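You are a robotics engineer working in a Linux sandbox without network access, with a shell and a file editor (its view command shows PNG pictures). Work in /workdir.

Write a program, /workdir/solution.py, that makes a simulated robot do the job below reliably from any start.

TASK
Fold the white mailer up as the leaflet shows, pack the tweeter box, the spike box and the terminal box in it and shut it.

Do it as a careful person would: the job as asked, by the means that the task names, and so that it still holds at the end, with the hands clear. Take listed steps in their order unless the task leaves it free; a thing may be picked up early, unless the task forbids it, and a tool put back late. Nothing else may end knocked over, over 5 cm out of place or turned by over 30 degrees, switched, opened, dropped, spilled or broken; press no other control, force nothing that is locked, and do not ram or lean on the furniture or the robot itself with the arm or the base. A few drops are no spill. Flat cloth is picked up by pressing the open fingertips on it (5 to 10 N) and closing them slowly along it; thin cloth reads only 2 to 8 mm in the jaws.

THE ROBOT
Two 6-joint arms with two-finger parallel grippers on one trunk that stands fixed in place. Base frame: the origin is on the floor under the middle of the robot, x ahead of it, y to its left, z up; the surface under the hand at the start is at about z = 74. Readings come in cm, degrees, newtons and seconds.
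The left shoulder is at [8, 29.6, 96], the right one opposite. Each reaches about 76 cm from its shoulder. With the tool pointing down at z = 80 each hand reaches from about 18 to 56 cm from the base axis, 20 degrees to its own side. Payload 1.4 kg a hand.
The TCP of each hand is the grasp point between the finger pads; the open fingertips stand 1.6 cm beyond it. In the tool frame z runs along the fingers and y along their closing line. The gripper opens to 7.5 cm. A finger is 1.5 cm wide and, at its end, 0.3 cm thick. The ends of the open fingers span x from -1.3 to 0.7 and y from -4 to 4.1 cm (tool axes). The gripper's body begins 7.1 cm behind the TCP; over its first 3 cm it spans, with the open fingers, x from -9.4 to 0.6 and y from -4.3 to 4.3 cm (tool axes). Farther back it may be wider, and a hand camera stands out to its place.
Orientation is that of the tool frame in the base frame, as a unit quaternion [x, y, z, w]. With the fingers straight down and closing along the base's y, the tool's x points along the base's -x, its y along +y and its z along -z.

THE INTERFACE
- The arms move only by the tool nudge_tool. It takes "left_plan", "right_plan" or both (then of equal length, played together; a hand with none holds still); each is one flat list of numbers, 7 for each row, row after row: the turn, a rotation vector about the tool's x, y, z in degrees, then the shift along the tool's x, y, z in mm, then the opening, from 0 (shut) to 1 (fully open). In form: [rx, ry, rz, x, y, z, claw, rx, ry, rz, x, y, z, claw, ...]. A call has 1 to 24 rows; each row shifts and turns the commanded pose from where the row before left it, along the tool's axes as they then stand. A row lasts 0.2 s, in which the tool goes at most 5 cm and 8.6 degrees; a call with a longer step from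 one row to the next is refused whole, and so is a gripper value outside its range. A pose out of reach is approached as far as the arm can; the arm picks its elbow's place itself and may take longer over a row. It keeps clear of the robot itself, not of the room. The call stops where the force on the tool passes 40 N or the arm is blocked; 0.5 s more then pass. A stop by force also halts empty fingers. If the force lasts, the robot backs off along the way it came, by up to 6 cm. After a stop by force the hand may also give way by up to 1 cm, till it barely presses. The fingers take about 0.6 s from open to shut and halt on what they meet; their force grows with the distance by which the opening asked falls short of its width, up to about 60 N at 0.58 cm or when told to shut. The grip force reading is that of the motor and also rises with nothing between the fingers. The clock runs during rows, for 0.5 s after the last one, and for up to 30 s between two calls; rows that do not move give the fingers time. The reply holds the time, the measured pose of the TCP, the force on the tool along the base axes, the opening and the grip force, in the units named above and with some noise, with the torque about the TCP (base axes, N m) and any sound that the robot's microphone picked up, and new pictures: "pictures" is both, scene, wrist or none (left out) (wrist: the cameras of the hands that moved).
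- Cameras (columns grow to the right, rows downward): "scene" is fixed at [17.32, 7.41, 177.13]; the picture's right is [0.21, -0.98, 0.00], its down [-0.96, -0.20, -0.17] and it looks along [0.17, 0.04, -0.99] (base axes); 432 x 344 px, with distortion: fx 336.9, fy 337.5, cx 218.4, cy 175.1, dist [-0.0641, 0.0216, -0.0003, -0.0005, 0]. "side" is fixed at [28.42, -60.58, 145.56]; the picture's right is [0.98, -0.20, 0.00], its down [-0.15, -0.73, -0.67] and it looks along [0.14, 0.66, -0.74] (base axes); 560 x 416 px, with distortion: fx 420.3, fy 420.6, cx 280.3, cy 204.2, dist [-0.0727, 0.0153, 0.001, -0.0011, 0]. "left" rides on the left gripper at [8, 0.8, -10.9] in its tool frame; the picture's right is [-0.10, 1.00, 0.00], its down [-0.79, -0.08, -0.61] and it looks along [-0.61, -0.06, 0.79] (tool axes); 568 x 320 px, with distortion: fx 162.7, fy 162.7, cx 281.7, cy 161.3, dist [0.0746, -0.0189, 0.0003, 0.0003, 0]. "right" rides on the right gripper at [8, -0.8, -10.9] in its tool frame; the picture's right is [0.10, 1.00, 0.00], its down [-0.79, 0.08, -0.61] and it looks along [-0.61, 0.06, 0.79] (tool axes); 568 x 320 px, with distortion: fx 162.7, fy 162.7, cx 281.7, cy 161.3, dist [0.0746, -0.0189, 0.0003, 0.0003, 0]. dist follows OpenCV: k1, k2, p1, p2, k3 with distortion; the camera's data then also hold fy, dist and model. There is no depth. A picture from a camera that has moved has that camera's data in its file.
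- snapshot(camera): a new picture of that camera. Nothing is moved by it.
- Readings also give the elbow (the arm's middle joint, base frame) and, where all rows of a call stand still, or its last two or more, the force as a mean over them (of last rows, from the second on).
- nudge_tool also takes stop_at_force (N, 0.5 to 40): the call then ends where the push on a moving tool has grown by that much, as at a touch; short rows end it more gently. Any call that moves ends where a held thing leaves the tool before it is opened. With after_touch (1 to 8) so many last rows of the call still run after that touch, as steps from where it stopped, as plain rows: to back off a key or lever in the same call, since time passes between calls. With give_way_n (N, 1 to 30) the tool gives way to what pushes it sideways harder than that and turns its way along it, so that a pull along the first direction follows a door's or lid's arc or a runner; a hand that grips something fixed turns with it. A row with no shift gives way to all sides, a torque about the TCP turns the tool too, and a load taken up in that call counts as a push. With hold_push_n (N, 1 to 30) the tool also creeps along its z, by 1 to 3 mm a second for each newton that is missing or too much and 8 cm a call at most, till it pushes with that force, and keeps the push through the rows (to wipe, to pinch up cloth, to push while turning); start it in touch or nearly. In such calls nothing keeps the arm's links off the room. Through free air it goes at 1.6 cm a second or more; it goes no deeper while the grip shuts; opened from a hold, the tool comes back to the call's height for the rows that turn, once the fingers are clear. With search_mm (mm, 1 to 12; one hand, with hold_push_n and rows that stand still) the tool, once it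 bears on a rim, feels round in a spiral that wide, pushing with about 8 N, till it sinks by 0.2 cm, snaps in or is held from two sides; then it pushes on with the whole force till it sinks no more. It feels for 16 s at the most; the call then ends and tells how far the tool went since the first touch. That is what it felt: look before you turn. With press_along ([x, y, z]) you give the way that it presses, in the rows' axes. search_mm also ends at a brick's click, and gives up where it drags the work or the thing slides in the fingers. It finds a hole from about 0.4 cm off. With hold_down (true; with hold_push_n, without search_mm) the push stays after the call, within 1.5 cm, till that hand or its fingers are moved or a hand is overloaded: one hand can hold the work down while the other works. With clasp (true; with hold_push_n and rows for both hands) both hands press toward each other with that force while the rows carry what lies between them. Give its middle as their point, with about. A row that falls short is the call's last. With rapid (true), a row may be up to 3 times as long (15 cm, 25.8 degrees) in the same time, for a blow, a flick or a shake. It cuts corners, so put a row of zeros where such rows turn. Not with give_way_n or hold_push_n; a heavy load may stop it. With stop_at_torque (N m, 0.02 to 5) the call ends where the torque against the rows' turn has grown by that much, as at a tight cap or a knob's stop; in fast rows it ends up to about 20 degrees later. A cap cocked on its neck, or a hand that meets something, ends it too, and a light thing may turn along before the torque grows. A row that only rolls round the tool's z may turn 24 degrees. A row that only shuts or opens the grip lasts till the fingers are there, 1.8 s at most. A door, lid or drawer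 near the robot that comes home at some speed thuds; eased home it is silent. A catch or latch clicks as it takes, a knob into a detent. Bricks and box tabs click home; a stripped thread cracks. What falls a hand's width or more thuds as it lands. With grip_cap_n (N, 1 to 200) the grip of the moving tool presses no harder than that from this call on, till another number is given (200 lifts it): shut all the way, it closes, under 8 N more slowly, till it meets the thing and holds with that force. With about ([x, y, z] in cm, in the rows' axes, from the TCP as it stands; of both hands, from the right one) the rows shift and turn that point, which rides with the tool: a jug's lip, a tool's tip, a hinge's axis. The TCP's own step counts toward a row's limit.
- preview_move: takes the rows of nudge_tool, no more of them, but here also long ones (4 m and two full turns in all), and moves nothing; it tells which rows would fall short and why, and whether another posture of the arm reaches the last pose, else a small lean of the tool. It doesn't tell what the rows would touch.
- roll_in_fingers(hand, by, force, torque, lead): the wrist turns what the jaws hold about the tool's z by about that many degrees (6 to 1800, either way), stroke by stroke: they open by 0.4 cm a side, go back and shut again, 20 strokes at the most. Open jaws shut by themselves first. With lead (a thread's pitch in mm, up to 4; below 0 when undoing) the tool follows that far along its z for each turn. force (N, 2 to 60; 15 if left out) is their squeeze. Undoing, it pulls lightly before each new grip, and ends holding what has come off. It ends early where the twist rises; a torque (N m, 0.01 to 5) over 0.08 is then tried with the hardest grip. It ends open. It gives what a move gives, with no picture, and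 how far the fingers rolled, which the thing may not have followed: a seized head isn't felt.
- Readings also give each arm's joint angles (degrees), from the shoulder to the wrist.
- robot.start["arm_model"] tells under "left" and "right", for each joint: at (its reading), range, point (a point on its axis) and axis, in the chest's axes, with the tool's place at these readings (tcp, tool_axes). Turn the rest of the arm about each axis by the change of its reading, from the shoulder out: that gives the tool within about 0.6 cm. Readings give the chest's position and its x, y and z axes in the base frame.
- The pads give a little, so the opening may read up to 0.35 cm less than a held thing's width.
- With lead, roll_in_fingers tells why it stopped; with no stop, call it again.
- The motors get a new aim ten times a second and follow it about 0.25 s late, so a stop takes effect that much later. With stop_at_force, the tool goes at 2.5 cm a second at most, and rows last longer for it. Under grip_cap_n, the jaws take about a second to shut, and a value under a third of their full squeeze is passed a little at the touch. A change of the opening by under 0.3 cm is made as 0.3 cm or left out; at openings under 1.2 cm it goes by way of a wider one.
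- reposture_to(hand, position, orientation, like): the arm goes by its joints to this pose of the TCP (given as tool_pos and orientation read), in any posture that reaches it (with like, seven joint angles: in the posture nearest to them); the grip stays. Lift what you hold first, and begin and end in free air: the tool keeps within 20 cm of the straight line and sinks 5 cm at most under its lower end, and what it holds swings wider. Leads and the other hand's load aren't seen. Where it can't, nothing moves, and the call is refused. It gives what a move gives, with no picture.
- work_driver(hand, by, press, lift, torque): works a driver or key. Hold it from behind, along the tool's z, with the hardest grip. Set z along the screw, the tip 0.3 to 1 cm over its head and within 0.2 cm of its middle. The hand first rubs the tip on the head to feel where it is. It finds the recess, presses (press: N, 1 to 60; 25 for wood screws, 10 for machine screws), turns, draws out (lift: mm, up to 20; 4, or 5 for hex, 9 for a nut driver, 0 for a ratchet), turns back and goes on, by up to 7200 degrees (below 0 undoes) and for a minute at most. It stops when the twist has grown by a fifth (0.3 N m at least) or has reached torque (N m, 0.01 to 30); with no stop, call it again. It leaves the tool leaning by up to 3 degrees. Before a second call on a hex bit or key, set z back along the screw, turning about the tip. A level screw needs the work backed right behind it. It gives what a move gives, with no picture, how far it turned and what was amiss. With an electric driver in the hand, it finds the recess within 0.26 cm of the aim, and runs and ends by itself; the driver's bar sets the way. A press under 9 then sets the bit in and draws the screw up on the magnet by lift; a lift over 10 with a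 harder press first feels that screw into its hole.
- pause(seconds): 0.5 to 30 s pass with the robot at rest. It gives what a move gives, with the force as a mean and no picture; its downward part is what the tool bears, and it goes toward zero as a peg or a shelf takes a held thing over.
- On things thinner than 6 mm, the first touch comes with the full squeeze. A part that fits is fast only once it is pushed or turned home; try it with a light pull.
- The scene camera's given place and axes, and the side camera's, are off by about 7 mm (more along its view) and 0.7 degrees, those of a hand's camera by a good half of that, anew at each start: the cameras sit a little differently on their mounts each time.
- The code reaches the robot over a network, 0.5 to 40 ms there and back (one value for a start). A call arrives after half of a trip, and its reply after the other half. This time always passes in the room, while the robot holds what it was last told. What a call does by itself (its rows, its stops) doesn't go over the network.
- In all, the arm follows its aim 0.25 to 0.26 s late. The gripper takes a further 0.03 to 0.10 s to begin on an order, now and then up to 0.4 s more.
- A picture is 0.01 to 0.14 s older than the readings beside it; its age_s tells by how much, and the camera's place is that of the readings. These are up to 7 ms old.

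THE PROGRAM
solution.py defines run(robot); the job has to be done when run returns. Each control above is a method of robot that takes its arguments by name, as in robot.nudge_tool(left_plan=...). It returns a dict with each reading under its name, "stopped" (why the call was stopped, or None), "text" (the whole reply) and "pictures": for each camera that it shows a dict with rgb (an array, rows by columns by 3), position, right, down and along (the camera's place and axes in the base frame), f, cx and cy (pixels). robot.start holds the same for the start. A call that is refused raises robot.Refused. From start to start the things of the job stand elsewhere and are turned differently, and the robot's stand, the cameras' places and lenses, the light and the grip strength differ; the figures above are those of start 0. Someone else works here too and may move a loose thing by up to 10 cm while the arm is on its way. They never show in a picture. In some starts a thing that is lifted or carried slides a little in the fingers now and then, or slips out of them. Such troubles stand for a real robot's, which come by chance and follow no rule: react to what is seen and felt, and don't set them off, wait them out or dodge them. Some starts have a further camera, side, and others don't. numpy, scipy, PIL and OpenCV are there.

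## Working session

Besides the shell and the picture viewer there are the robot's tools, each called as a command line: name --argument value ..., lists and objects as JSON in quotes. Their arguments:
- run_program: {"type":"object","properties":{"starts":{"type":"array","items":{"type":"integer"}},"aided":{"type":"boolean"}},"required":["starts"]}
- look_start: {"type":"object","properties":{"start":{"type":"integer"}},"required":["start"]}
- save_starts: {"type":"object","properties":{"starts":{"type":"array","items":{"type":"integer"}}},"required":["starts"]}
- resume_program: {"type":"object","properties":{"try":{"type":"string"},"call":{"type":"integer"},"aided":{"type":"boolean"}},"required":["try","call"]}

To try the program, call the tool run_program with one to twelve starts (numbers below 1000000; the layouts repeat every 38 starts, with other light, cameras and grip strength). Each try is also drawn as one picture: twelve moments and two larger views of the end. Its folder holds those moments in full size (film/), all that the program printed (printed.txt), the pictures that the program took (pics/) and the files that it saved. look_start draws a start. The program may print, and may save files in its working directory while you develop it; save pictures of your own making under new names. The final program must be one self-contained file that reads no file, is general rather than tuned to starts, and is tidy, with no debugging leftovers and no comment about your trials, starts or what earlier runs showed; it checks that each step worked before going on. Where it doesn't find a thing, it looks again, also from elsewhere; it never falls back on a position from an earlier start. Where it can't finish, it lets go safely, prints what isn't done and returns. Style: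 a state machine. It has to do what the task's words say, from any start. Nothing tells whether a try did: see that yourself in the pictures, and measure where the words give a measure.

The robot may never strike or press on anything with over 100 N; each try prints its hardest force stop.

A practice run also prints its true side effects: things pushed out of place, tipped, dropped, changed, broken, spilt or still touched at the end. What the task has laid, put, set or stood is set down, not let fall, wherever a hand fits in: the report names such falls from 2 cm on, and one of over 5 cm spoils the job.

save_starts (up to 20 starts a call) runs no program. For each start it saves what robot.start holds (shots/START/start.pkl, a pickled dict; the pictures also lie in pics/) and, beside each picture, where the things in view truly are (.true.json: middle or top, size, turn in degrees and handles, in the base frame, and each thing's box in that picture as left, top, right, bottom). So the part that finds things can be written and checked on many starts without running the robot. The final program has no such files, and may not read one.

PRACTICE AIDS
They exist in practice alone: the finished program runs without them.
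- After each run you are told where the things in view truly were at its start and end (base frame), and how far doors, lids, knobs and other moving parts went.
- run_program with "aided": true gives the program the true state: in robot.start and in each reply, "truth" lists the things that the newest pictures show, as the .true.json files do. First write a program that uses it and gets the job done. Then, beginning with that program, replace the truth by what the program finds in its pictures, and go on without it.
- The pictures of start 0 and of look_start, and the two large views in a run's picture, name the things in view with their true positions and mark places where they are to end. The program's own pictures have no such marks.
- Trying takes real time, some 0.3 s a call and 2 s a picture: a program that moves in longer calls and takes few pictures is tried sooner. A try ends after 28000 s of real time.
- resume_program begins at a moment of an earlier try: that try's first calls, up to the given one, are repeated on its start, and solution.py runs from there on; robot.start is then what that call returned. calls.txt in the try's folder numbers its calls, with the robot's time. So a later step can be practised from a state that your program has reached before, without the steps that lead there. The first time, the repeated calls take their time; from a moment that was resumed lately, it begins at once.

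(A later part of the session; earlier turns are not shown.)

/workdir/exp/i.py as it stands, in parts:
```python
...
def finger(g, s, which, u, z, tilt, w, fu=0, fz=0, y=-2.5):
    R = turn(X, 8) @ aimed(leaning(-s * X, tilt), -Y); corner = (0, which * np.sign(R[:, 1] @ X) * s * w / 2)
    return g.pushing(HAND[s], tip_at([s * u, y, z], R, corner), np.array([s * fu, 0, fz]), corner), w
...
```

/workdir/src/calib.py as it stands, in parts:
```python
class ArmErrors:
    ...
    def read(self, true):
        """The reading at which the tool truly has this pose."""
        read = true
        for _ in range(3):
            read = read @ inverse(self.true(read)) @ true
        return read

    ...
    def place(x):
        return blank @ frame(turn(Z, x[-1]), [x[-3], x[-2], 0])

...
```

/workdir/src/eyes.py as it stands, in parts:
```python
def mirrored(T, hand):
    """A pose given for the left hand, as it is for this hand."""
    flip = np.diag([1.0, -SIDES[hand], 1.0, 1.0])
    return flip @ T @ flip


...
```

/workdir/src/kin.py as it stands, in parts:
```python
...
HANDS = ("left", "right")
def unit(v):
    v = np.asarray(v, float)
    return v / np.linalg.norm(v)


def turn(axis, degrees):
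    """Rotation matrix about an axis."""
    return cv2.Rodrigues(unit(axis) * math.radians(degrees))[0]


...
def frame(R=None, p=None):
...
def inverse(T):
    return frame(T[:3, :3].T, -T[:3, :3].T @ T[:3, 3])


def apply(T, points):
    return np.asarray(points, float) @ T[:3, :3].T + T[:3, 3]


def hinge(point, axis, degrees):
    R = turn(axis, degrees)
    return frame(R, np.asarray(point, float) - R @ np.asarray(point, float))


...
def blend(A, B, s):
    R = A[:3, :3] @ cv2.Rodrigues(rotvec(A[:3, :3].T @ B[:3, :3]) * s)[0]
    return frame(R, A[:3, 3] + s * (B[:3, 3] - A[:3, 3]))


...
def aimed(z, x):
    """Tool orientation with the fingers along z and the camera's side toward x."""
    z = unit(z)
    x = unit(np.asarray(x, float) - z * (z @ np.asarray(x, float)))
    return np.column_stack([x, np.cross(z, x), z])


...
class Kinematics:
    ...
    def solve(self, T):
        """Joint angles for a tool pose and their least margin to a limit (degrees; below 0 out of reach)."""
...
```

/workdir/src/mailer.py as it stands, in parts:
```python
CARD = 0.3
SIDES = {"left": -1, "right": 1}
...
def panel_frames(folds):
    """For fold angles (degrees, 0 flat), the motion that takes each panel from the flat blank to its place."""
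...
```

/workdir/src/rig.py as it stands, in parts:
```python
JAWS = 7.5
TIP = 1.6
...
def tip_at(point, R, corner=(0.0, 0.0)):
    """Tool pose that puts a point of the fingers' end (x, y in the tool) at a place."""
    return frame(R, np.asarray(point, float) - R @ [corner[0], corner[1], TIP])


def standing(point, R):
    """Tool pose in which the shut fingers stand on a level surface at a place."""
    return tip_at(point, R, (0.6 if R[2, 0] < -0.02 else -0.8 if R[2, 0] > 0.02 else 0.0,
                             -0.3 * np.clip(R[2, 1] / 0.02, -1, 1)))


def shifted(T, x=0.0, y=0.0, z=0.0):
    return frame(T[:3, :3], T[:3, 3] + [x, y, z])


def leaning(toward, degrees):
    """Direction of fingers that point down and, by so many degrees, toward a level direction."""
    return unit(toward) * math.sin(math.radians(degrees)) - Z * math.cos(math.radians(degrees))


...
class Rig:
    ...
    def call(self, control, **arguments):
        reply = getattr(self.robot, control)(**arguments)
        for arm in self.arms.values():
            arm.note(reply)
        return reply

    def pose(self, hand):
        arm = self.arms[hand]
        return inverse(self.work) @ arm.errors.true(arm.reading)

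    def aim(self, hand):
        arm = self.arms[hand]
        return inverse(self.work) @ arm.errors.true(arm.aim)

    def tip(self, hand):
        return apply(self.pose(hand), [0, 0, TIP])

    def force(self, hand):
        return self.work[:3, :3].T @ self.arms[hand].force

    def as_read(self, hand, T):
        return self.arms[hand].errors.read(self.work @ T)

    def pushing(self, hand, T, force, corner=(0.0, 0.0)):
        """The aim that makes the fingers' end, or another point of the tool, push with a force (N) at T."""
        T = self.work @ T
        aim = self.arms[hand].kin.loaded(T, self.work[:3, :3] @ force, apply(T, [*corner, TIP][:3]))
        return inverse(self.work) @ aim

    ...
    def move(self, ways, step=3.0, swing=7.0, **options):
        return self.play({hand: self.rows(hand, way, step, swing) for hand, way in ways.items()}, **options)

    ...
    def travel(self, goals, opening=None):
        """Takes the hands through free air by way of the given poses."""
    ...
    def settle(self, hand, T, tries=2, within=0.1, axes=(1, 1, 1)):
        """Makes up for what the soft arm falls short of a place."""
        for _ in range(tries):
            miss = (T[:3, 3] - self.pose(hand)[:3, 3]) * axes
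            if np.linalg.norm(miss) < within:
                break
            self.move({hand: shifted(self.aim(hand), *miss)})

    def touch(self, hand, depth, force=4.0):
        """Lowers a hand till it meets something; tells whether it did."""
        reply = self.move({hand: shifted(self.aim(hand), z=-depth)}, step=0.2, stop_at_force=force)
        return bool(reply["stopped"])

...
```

View /workdir/tmp/a.png

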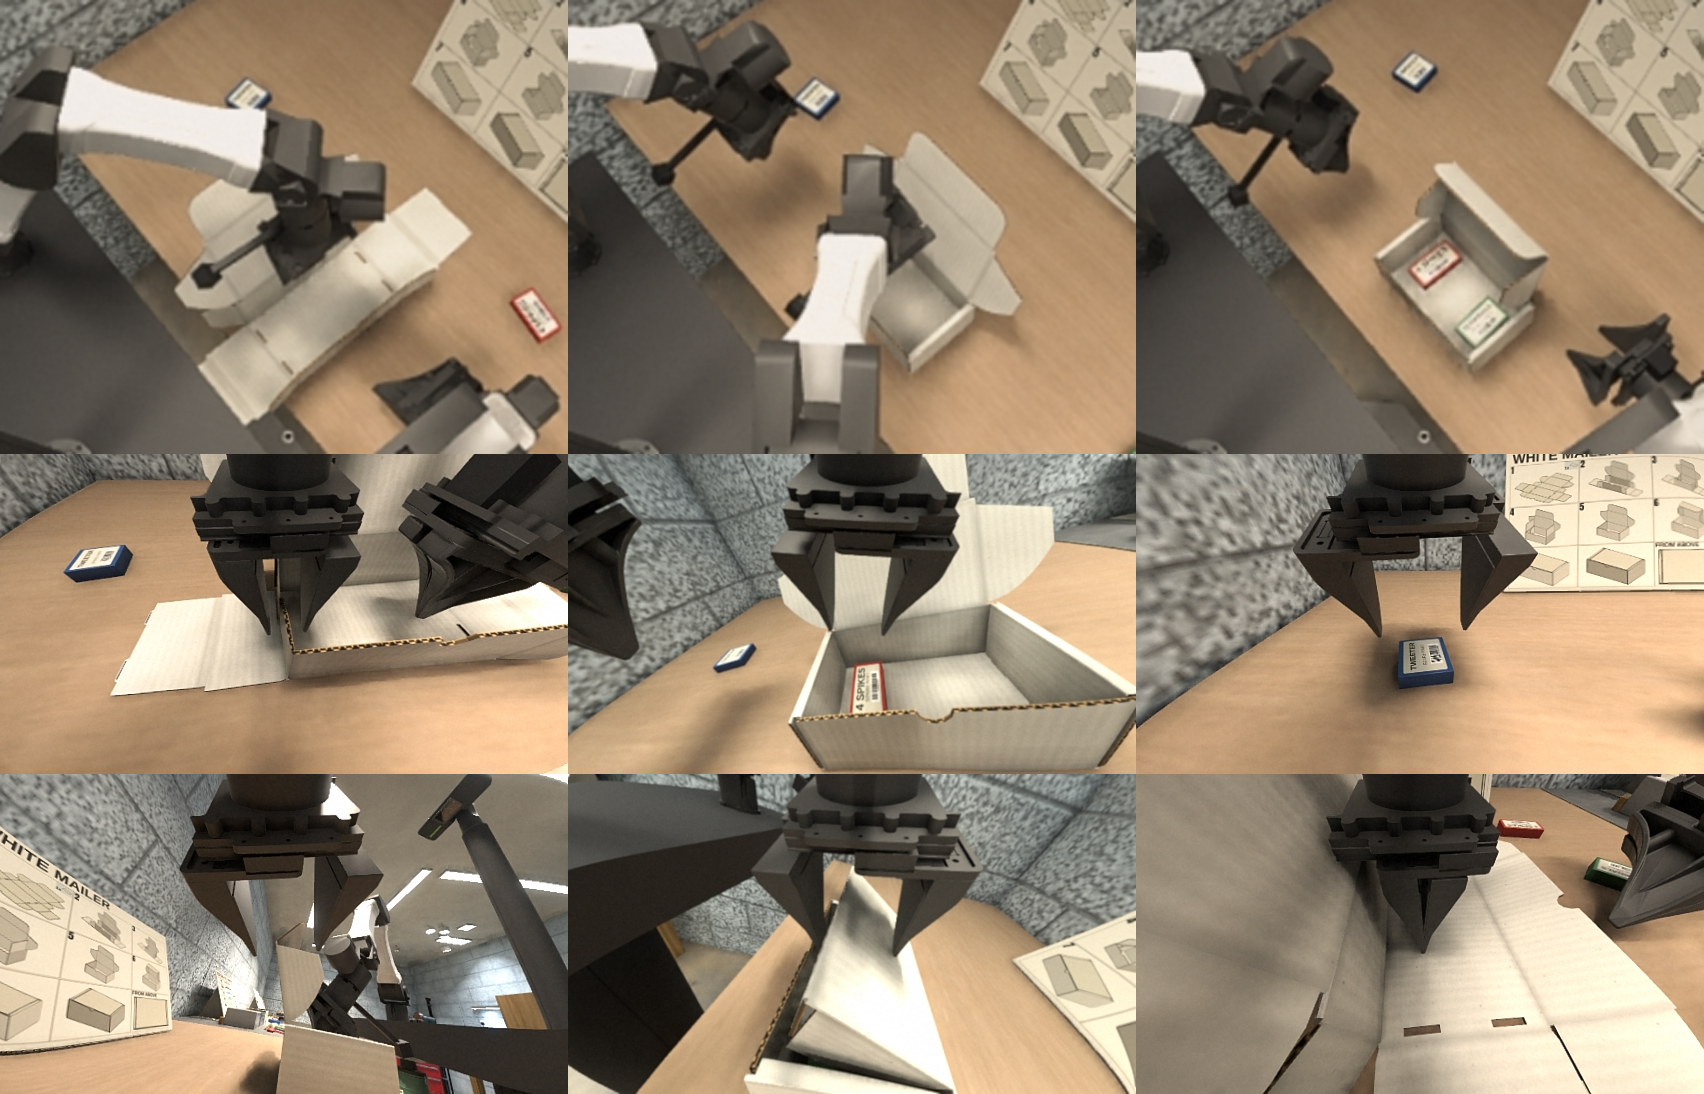

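```bash
cd /workdir; cat > src/fold.py <<'E'


HAND_AT = {side_sign: hand for hand, side_sign in SIDES.items()}
PALM = (0.3, 0.0, -7.1)
REST = frame(aimed(leaning(X, 10), -X), [35, 29, 95])


def cos_sin(degrees):
    return math.cos(math.radians(degrees)), math.sin(math.radians(degrees))


def rest(rig, *hands, by_way_of=()):
    """Takes hands, shut, to where they are clear of the mailer and their cameras see it."""
    rig.travel({hand: [*by_way_of, inverse(rig.work) @ mirrored(REST, hand)] for hand in hands}, 0)


def lift_off(rig, hand, height):
    here = rig.pose(hand)
    rig.move({hand: [here, shifted(here, z=height)]}, step=2)


def hold(rig, hand, T, force):
    """Sets shut fingers down at a pose and leaves them pushing there with a force."""
    rig.move({hand: shifted(T, z=0.8)}, step=1.5)
    rig.settle(hand, shifted(T, z=0.8), 1, 0.3)
    lag = rig.lag(hand) * [1, 1, 0]
    rig.move({hand: [shifted(T, *lag), shifted(rig.pushing(hand, T, force), *lag)]}, step=0.6)


def hold_base(rig, hand, x, y, R, force, by_way_of=()):
    T = standing([x, y, CARD], R)
    rig.travel({hand: [*by_way_of, shifted(T, z=4)]}, 0)
    hold(rig, hand, T, force)


class Crease:
    """A fold line through a point, and the flap that turns up about it."""

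    def __init__(self, x, y, out, length):
        self.point, self.out, self.length = np.array([x, y, CARD / 2]), out, length

    def along(self, angle):
        return np.dot(cos_sin(angle), [self.out, Z])

    def ahead(self, angle):
        return self.along(angle + 90)

    def at(self, angle, radius, off):
        return self.point + self.along(angle) * radius + self.ahead(angle) * off


def pry(rig, hand, crease, camera_side, press, lift, top, tilt=13.0, give=0.0, opening=JAWS):
    """Lifts a flat flap by pressing one fingertip against its cut edge; gives the height at which the table was felt."""
    def turned(angle):
        return aimed(leaning(-crease.out, tilt - give * angle), camera_side)

    corner = (0, np.sign(turned(0)[:, 1] @ crease.out) * opening / 2)

    def at_edge(angle, beyond=0.0):
        return tip_at(crease.at(angle, crease.length + beyond, -0.1), turned(angle), corner)

    before = at_edge(0, 1.2)
    rig.travel({hand: [shifted(before, z=8), shifted(before, z=4)]}, opening)
    rig.move({hand: shifted(before, z=1)}, step=1.5)
    rig.settle(hand, shifted(before, z=1), 1, 0.2)
    lag = np.minimum(rig.lag(hand), [9, 9, 0])
    pressed = rig.pushing(hand, at_edge(0, -0.5), -crease.out * max(press, 7) - 2 * Z, corner)
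    rig.move({hand: [shifted(before, *lag - 0.5 * Z), shifted(pressed, *lag)]}, step=0.5)
    off = np.clip(apply(rig.pose(hand), [*corner, TIP]) - crease.at(0, crease.length, -0.1), -0.8, 0.8)
    forces = {a: -crease.along(a) * press + crease.ahead(a) * (min(1.2, a - 2) + lift * min(1, a / 16)) for a in range(0, top + 1, 5)}
    rig.move({hand: [shifted(rig.pushing(hand, at_edge(a), force, corner), *off) for a, force in forces.items()]}, step=0.7)
    here = rig.pose(hand)
    rig.move({hand: [here, shifted(here, *crease.along(top) * 2.2)]}, step=1.2)
    return off[2]


def pry_front(rig, n):
    """With the blank lying across (n: the side its lid is on), raises the front wall enough for a finger."""
    holder, hand = HAND_AT[n], HAND_AT[-n]
    hold_base(rig, holder, 3 * n, 3.5, aimed(leaning(-Y - 0.2 * n * X, 28), n * X), -27 * Z - 5 * Y)
    felt = pry(rig, hand, Crease(3 * n, -5.9, -Y, 7.25), n * X, 13, 3.2, 45)
    lift_off(rig, holder, 4)
    rest(rig, *HANDS)
    return felt


def hold_for_back(rig, n):
    hold_base(rig, HAND_AT[-n], 3 * n, -2.8, aimed(leaning(Y, 38), n * X), -25 * Z + 4 * Y)


def pry_back(rig, n):
    """Raises back wall, lid and tuck together by the tuck's edge."""
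    hold_for_back(rig, n)
    felt = pry(rig, HAND_AT[n], Crease(3 * n, 12.6, Y, 18.7), n * X, 10, 1.1, 40, give=0.5)
    lift_off(rig, HAND_AT[-n], 4)
    rest(rig, *HANDS)
    return felt


def fold_back(rig, n, felt, raised):
    """Gets a finger under the lid, raises it, then breaks the back wall's crease far over so that it stays upright."""
    hand, crease = HAND_AT[n], Crease(3 * n, 5.9, Y, 7.3)

    def at(y, z, lean):
        return tip_at([3 * n, y, z + felt], aimed(leaning(-Y, lean), n * X))

    def behind(angle, radius=5.5):
        return at(*crease.at(angle, radius, -0.3)[1:], np.interp(angle, [0, 30, 60, 90, 160], [50, 64, 66, 55, 30]))

    hold_for_back(rig, n)
    if not raised:
        rig.travel({hand: [behind(20, 33), behind(8, 29.5)]}, 0)
        rig.move({hand: [behind(2.5, 27), behind(3, 23.5)]}, step=1.5)
        rig.move({hand: [behind(a, 22.5) for a in range(10, 111, 10)] + [behind(a, 21) for a in range(95, 49, -15)]}, step=3.5)
    else:
        rig.travel({hand: at(30, 9, 60)}, 0)
    rig.move({hand: [at(22, 8, 64), at(17, 4, 66)]}, step=3.5)
    rig.move({hand: [at(10.8, 2.7, 66), behind(45, 5.2), behind(58, 5.2)]}, step=1.5)
    rig.move({hand: [rig.pushing(hand, behind(a), crease.ahead(a) * np.interp(a, [60, 80, 130, 150, 160], [1.5, 3.5, 5, 18, 24]))
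                     for a in range(70, 161, 10)]}, step=1.2)
    rig.call("pause", seconds=4)
    rig.move({hand: [behind(a) for a in range(150, 69, -20)] + [shifted(behind(70), y=7)]}, step=2)
    lift_off(rig, HAND_AT[-n], 4)
    rest(rig, hand, by_way_of=[at(28, 9, 55)])
    rest(rig, HAND_AT[-n])


def round_the_lid(n):
    """A way from the lid's side of the blank to above its base."""
    return [standing([14 * n, 16, 23], aimed(leaning(-n * X - Y, 35), n * X)),
            standing([14 * n, 3, 23], aimed(leaning(-n * X, 20), n * X)), standing([4 * n, 0.5, 14], aimed(-Z, n * X))]


def fold_front(rig, n, felt):
    """Breaks the front wall's crease; the holding hand makes room on the way and stays above the base."""
    holder, hand, crease = HAND_AT[n], HAND_AT[-n], Crease(3 * n, -5.9, -Y, 7.25)

    def behind(angle, radius=5.3):
        R = aimed(leaning(Y, np.interp(angle, [0, 90, 160], [52, 58, 42])), n * X)
        return tip_at(crease.at(angle, radius, -0.3) + felt * Z, R)

    def pushed(angle):
        return rig.pushing(hand, behind(angle), crease.ahead(angle) * np.interp(angle, [130, 150, 160], [3.5, 16, 20]))

    way = round_the_lid(n) if rig.tip(holder)[1] > 10 else []
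    hold_base(rig, holder, 3 * n, 2.5, aimed(leaning(-Y, 3), n * X), -20 * Z - 3 * Y, way)
    rig.travel({hand: [shifted(behind(8, 9), y=-3, z=5), behind(8, 9)]}, 0)
    rig.settle(hand, behind(8, 9), 1)
    rig.move({hand: [behind(9, 5.6)] + [pushed(a) for a in range(20, 141, 10)]}, step=1.2)
    here = rig.pose(holder)
    rig.move({holder: [here, shifted(here, z=6), shifted(here, y=1, z=16)]}, step=2.5)
    rig.move({hand: [pushed(150), pushed(162)]}, step=1)
    rig.call("pause", seconds=3)
    rig.move({hand: [behind(a) for a in range(150, 69, -20)] + [shifted(behind(70), y=-5)]}, step=2)
    rest(rig, hand, by_way_of=[standing([3 * n, -22, 12], aimed(leaning(Y, 30), n * X))])


def slide_by_front_wall(rig, n, front, goal):
    """Takes the mailer by its standing front wall and slides it over the table to a pose."""
    hand, start = HAND_AT[n], rig.work
    grip = tip_at(Crease(5 * n, -5.9, -Y, 7.25).at(front, 4.9, 0), aimed(leaning(-n * X, 15), n * X))
    rig.travel({hand: [shifted(grip, y=2, z=8), shifted(grip, z=4)]}, 4.5)
    rig.move({hand: grip}, step=1.5)
    rig.settle(hand, grip, 1, 0.2)
    rig.move({hand: 0}, grip_cap_n=200)
    held = rig.aim(hand)
    rig.move({hand: [inverse(start) @ blend(start, goal, (1 - cos_sin(a)[0]) / 2) @ held for a in range(9, 181, 9)]}, step=2.5, swing=8)
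    rig.work = goal
    rig.move({hand: 4.5})
    lift_off(rig, hand, 7)
    rest(rig, hand, by_way_of=[shifted(rig.aim(hand), x=12 * n, y=-1, z=4)])


def over_the_tray(s):
    """A way for the hand opposite to side s to above the base."""
    return [standing([-s * 13, -3, 16], aimed(leaning(s * X, 10), -s * X - Y)),
            standing([-s * 4.5, 0, 11], aimed(leaning(s * X, 15), -s * X))]


def hold_for_side(rig, s):
    way = over_the_tray(s)
    hold_base(rig, HAND_AT[-s], -s * 4.5, -0.5, way[-1][:3, :3], -22 * Z + 3 * s * X, way)


def leave_the_tray(rig, s):
    lift_off(rig, HAND_AT[-s], 9)
    rest(rig, HAND_AT[-s], by_way_of=over_the_tray(s)[::-1])


def within_roll(rig, hand, T, limit=114):
    """The pose rolled about the fingers' end by as much as the last joint asks."""
    def roll(pose):
        return rig.arms[hand].kin.solve(rig.as_read(hand, pose))[0][5]

    more = roll(T) - np.clip(roll(T), -limit, limit)
    return min((T @ hinge([0, 0, TIP], Z, k * more) for k in (1, -1)), key=lambda pose: abs(roll(pose))) if more else T


def fold_ear(rig, s, e):
    """Sweeps the ear on side s of the front (e = -1) or back wall (e = 1) inward and pinches it against that wall."""
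    hand, pivot = HAND_AT[s], np.array([s * 9.99, e * 5.9, 2.5])

    def key(angle, outer=None, push=2.0):
        along, ahead = (np.dot(cos_sin(a), [s * X, -e * Y]) for a in (angle, angle + 90))
        point = pivot + along * np.interp(angle, [30, 75, 110, 150], [4.0, 3.6, 3.2, 3.0]) - 0.2 * ahead
        opening = max(0, (np.interp(angle, [110, 150], [7.6, 6.15]) if outer is None else outer) - e * point[1])
        R = aimed(leaning(-s * X, np.interp(angle, [60, 120], [42, 45])), Z)
        T = within_roll(rig, hand, tip_at(point + e * Y * opening / 2, R, (0.3, 0)))
        return rig.pushing(hand, T, ahead * push * np.interp(angle, [120, 150], [1, 0])), opening

    before = shifted(key(-50, push=0)[0], y=e * 2.5)
    rig.travel({hand: shifted(before, x=s * 5.5, z=2.5)}, 0)
    rig.move({hand: before}, step=2)
    rig.move({hand: [key(a) for a in (*range(-50, 101, 15), 112, 124, 136, 148, 160, 160)]}, step=1.2, grip_cap_n=200)
    rig.call("pause", seconds=2)
    rig.move({hand: [key(a, 6.0, 0) for a in (145, 130, 115, 100, 85, 85)]}, step=1.2)
    T, opening = key(80, 7.2, 0)
    rig.move({hand: [(T, opening), shifted(T, x=s * 7, z=2)]}, step=2)


def pry_side(rig, s):
    return pry(rig, HAND_AT[s], Crease(s * 17.3, -2.5, s * X, 7.9), -Y, 8, 1.9, 55, tilt=15, give=0.1, opening=4)


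def roll_side(rig, s, felt):
    """Lifts a side wall with one finger, bends its inner part over the ears and pinches the two parts together."""
    hand = HAND_AT[s]

    def key(out, z, lean, opening, push_out=0.0, push_up=0.0):
        R = turn(X, 8) @ aimed(leaning(-s * X, lean), -Y)
        inner = (0, -np.sign(R[0, 1]) * s * opening / 2)
        return rig.pushing(hand, tip_at([s * out, -2.5, z + felt], R, inner), np.array([s * push_out, 0, push_up]), inner), opening

    rig.travel({hand: [key(29, 8, 35, 0)[0], key(27.5, 4, 45, 0)[0]]}, 0)
    rig.move({hand: [key(27.3, 0.3, 55, 0), key(25, 0.3, 56, 0), key(22.6, 0.4, 56, 0, -1.5), key(21, 2.7, 58, 0, -1, 0.5),
                     key(19.2, 5.7, 60, 0, -1, 0.5), key(16.4, 8.6, 60, 0, -1, 0.5)]}, step=1.5)
    rig.move({hand: [key(13.1, 10.1, 56, 2.5, -1), key(10, 10.4, 48, 6, -1)]}, step=1)
    rig.move({hand: [key(8.2, 10, 44, 6.2, -1, -1), key(7.2, 9.1, 40, 5.6, -1.5, -1.5)]}, step=0.8)
    rig.move({hand: [key(6.7, 7.4, 27, 5, -1, -2), key(7.2, 5.4, 14, 3.8, -0.5, -2), key(8.1, 4.2, 5, 2.5, 0, -2),
                     key(8.4, 3.6, 0, 2.1, 0, -1)]}, step=0.8)
    rig.move({hand: [0] * 4}, grip_cap_n=200)


def lock_side(rig, s, felt):
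    """With the doubled wall between the fingers, presses its top down with the palm; tells whether the tabs clicked."""
    hand, R = HAND_AT[s], turn(X, 38) @ aimed(-Z, -Y)
    x = s * np.clip(s * rig.tip(hand)[0], 9.5, 10.5)

    def palm(z, force=0.0):
        return rig.pushing(hand, frame(R, [x, -2.6, z + felt] - R @ PALM), -Z * force, PALM)

    rig.move({hand: [1.6] * 2 + [palm(9.3), palm(8.2, 3)]}, step=1.2)
    rig.move({hand: [1.02] * 3})
    for force in range(8, 36, 5):
        clicked = "click" in rig.move({hand: palm(8.0, force)}, step=0.8)["text"]
        if clicked or rig.force(hand)[2] > 31:
            break
    clicked |= "click" in rig.move({hand: [1.5] * 5 + [palm(9.5), 4.5, shifted(palm(9.5), z=7.5)]}, step=2)["text"]
    rig.travel({hand: shifted(rig.aim(hand), x=s * 10, y=-2, z=2)})
    return clicked
E
cat > src/lid.py <<'E'


def lid_frames(lid, tuck=0.0):
    return panel_frames({"back": 90, "lid": lid, "tuck": tuck})


def side_on(s, lean):
    """Fingers that reach in from side s along a flap's faces, in the axes of the flat blank."""
    return aimed(np.dot(cos_sin(lean), [-Y, -s * X]), s * X - Y)


def crease_tuck(rig, s, lid, top=110):
    """Takes the tuck by its faces and bends it over, pushing along the lid so that the lid itself keeps its place."""
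    hand, upright = HAND_AT[s], -16

    def grip(lid_angle, tuck=0.0, back=0.0):
        return lid_frames(lid_angle, tuck)["tuck"] @ tip_at([s * (4.5 + back), 26.5, CARD / 2], side_on(s, 68))

    def bent(lid_angle, tuck, down=9.0, ahead=-1.7):
        F, T = lid_frames(lid_angle)["lid"], grip(lid_angle, tuck)
        on_crease = apply(inverse(T), apply(F, [s * 4.5, 24.66, 0]))
        return shifted(rig.pushing(hand, T, F[:3, :3] @ [0, -down, ahead], on_crease), *lag)

    rig.travel({hand: [grip(lid, back=16), grip(lid, back=8)]}, 5)
    rig.move({hand: grip(lid)}, step=2)
    rig.settle(hand, grip(lid), 2, 0.3)
    lag = rig.lag(hand)
    rig.move({hand: [0] * 2}, grip_cap_n=200)
    rig.move({hand: [bent(lid, 0, 8, 0)] + [bent(lid + (upright - lid) * a / 60, a) for a in range(10, 61, 10)]}, step=1.5)
    rig.move({hand: [bent(upright, a) for a in range(70, 101, 10)]}, step=1.5)
    _, y, z = apply(rig.pose(hand) @ inverse(grip(0)), [0, 5.9, 18.9])
    yielded = np.clip(math.degrees(math.atan2(5.9 - y, z - 7.47)) - upright, -5, 15)
    rig.move({hand: bent(upright, top + yielded)}, step=1.5)
    rig.move({hand: [bent(upright, 90, 8, -1), bent(upright, 75, 6, -0.5), bent(upright, 63, 0, 0)]}, step=1.5)
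    rig.move({hand: [3, 3, shifted(rig.aim(hand), x=s * 10)]}, step=2)
    rest(rig, hand, by_way_of=[shifted(rig.aim(hand), x=s * 8, y=-3)])


def onto_the_goods(s):
    """A way for the hand of side s under the tuck and down on the middle box."""
    def leant(lean, x, y, z):
        return standing([s * (1.2 + x), y, 2.1 + z], turn(Y, s * 8) @ aimed(leaning(Y, lean), -Y))

    return [leant(30, 16, -3.8, 7.9), leant(30, 0, -3.8, 6.7), leant(35, 0, -1.6, 3.4), leant(39.5, 0, 0.5, 0)]


def fold_wing(rig, s, lid):
    """While the other hand holds the packed tray down, sweeps a wing round and pinches it against the lid."""
    hand, holder = HAND_AT[s], HAND_AT[-s]
    F, R = lid_frames(lid + 9)["lid"], side_on(s, 78)

    def key(out, front, back, push=0.0):
        opening = max(0, front - back)
        T = F @ tip_at([s * (9.22 + out), 18.8, CARD / 2 + front - opening / 2], R)
        return rig.pushing(hand, T, F[:3, :3] @ unit([-s * front, 0, out]) * push), opening

    *way, held = onto_the_goods(-s)
    rig.travel({holder: way}, 0)
    hold(rig, holder, held, -15 * Z)
    before = key(3.6, -4, 0)[0]
    rig.travel({hand: [shifted(before, x=s * 9, y=-8), shifted(before, x=s * 7)]}, 0)
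    rig.move({hand: before}, step=2)
    rig.move({hand: [key(3.6, 0, 0, 1), key(3.3, 2.2, -1, 2), key(2.4, 3.5, -2.5, 2), key(0.8, 3.9, -3, 2), key(-1, 3.5, -3, 2),
                     key(-2.3, 2.4, -2, 2), key(-3.1, 1, -1, 1), key(-3.4, 0.1, -0.5), key(-3.4, 0.1, -0.5)]}, step=1.2, grip_cap_n=200)
    rig.call("pause", seconds=1)
    rig.move({hand: [key(-3, 1.2, -1.5), key(-2, 2.6, -2), key(1, 3, -2.5), key(9, 3, -2.5)]}, step=1.5)
    rig.move({holder: [rig.pose(holder)] + [shifted(T, z=0.6) for T in way[::-1]]}, step=2.5)
    rest(rig, *HANDS)


def astride(s, lid, tuck, on_tuck, on_lid=None, tilt=None, opening=None):
    """Pose and opening with one fingertip on the tuck and the other on the lid, so far from their crease, or level with it."""
    F = lid_frames(lid, tuck)
    front = apply(F["tuck"], [s * 1.5, 24.66 + on_tuck, 0])
    back = None if on_lid is None else apply(F["lid"], [s * 1.5, 24.66 - on_lid, 0])
    if tilt is not None:
        across = np.array([0, *cos_sin(tilt)]) * opening
        front, back = (front, front + across) if back is None else (back - across, back)
    line = back - front
    return tip_at((front + back) / 2, turn(line, s * 15) @ aimed(np.cross(line, X), s * X), (0.3, 0)), np.linalg.norm(line)


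def shut_lid(rig, s, lid, tuck):
    """Brings the lid down between two fingers that keep the tuck bent in, steers the tuck behind the front wall and presses."""
    hand, lag = HAND_AT[s], np.zeros(3)

    def follow(*keys, exactly=False):
        way = [astride(s, *key) for key in keys]
        rig.move({hand: [(shifted(T, *lag), opening) for T, opening in way]}, step=1.2)
        if exactly:
            rig.settle(hand, way[-1][0], 2, 0.25)
            lag[:] = rig.aim(hand)[:3, 3] - way[-1][0][:3, 3]

    first = (lid, tuck, 5, None, 5, JAWS)
    above = astride(s, *first)[0]
    rig.travel({hand: [shifted(above, x=s * 14, y=-2, z=3), shifted(above, z=2.5)]}, JAWS)
    rig.settle(hand, shifted(above, z=2), 1, 0.3)
    follow(first, (lid + 6, (tuck + 103) / 2, 5, None, -2, JAWS), (lid + 9, 103, 5, None, -8, JAWS),
           (5, 105, 4.8, 2.3), (18, 105, 4.8, 3.6), (32, 105, 4.8, 5), (46, 106, 4.8, 6), exactly=True)
    follow((55, 107, 4.5, 6), (65, 103, 3.5, 6), exactly=True)
    follow((67, 100, 4, 6, 2, 6.6), (71, 100, 4, 6, -10, JAWS))
    follow((80, 90, 4, 5.7, -12, JAWS))
    home = shifted(astride(s, 90, 90, 4, 5.5, -12, JAWS)[0], *lag)
    rig.move({hand: [home, rig.pushing(hand, home, -12 * Z)]}, step=1.2)
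    rig.call("pause", seconds=2)
    lift_off(rig, hand, 10)
    rest(rig, hand, by_way_of=[shifted(rig.aim(hand), x=s * 14, z=2)])
E
python3 - <<'E'
s=open('/workdir/src/rig.py').read()
s=s.replace('''    def force(self, hand):''','''    def lag(self, hand):
        """How far the soft arm stays behind its aim."""
        return self.aim(hand)[:3, 3] - self.pose(hand)[:3, 3]

    def force(self, hand):''')
s=s[:s.index('    def touch(')].rstrip()+'\n'
open('/workdir/src/rig.py','w').write(s)
E
```

```text
(no output)
```

```bash
cd /workdir; ls; wc -l src/*.py; cat mk.sh; cat off.py
```

```text
__pycache__
exp
mk.sh
mock.py
mont.py
mx.sh
off.py
pics
pr.sh
runs
shots
solution.py
src
start0
tl.py
tmp
   82 src/calib.py
   71 src/eyes.py
  260 src/fold.py
   59 src/goods.py
  174 src/kin.py
  107 src/lid.py
   60 src/mailer.py
  141 src/outline.py
  208 src/rig.py
   54 src/table.py
  107 src/view.py
 1323 total
#!/bin/bash
cd /workdir; cat "$@" > solution.py; python3 -m py_compile solution.py
"""offline helpers"""
import sys,time,pickle,glob,os; sys.path[:0]=['/workdir']
import tl
for f in 'kin calib mailer view outline rig eyes table goods plan'.split():
    if os.path.exists(f'/workdir/src/{f}.py'): exec(compile(open(f'/workdir/src/{f}.py').read(),f'src/{f}.py','exec'))
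np.set_printoptions(precision=2,suppress=True,linewidth=170)
def unpack(d):
    v=View.__new__(View); v.__dict__.update(d); v.rgb=v.rgb.astype(np.float32)+4; v.wood=np.array([.37,.03]); return v
def setup(st):
    class R: start=tl.start(st)
    g=Rig(R); return g,Eyes(g)
def survey(st,run='078'):
    g,e=setup(st); V=[e.place(unpack(d)) for d in pickle.load(open(f'/workdir/runs/{run}_start{st}/views.pkl','rb'))]
    F=[v for v in V if v.camera not in HANDS]; H=[v for v in V if v.camera in HANDS]
    c=f'/workdir/tmp/cal_{run}_{st}.pkl'
    if os.path.exists(c):
        x,e.fixed,B=pickle.load(open(c,'rb'))
        for h in HANDS: g.arms[h].errors.x=x[h]
        for v in V: e.place(v)
    else:
        B=search_blank(F,(15,65),(-30,35),np.arange(0,360,4)); B=fit_mailer(F[:1],B,{},{},(8,4,3))[0]
        B=e.calibrate(H,F,B); pickle.dump(({h:g.arms[h].errors.x for h in HANDS},e.fixed,B),open(c,'wb'))
    x,y,a=tl.flatpose(tl.truth(st)); M=level(x,y,np.degrees(a))
    return g,e,F,H,B,B@inverse(M)
```

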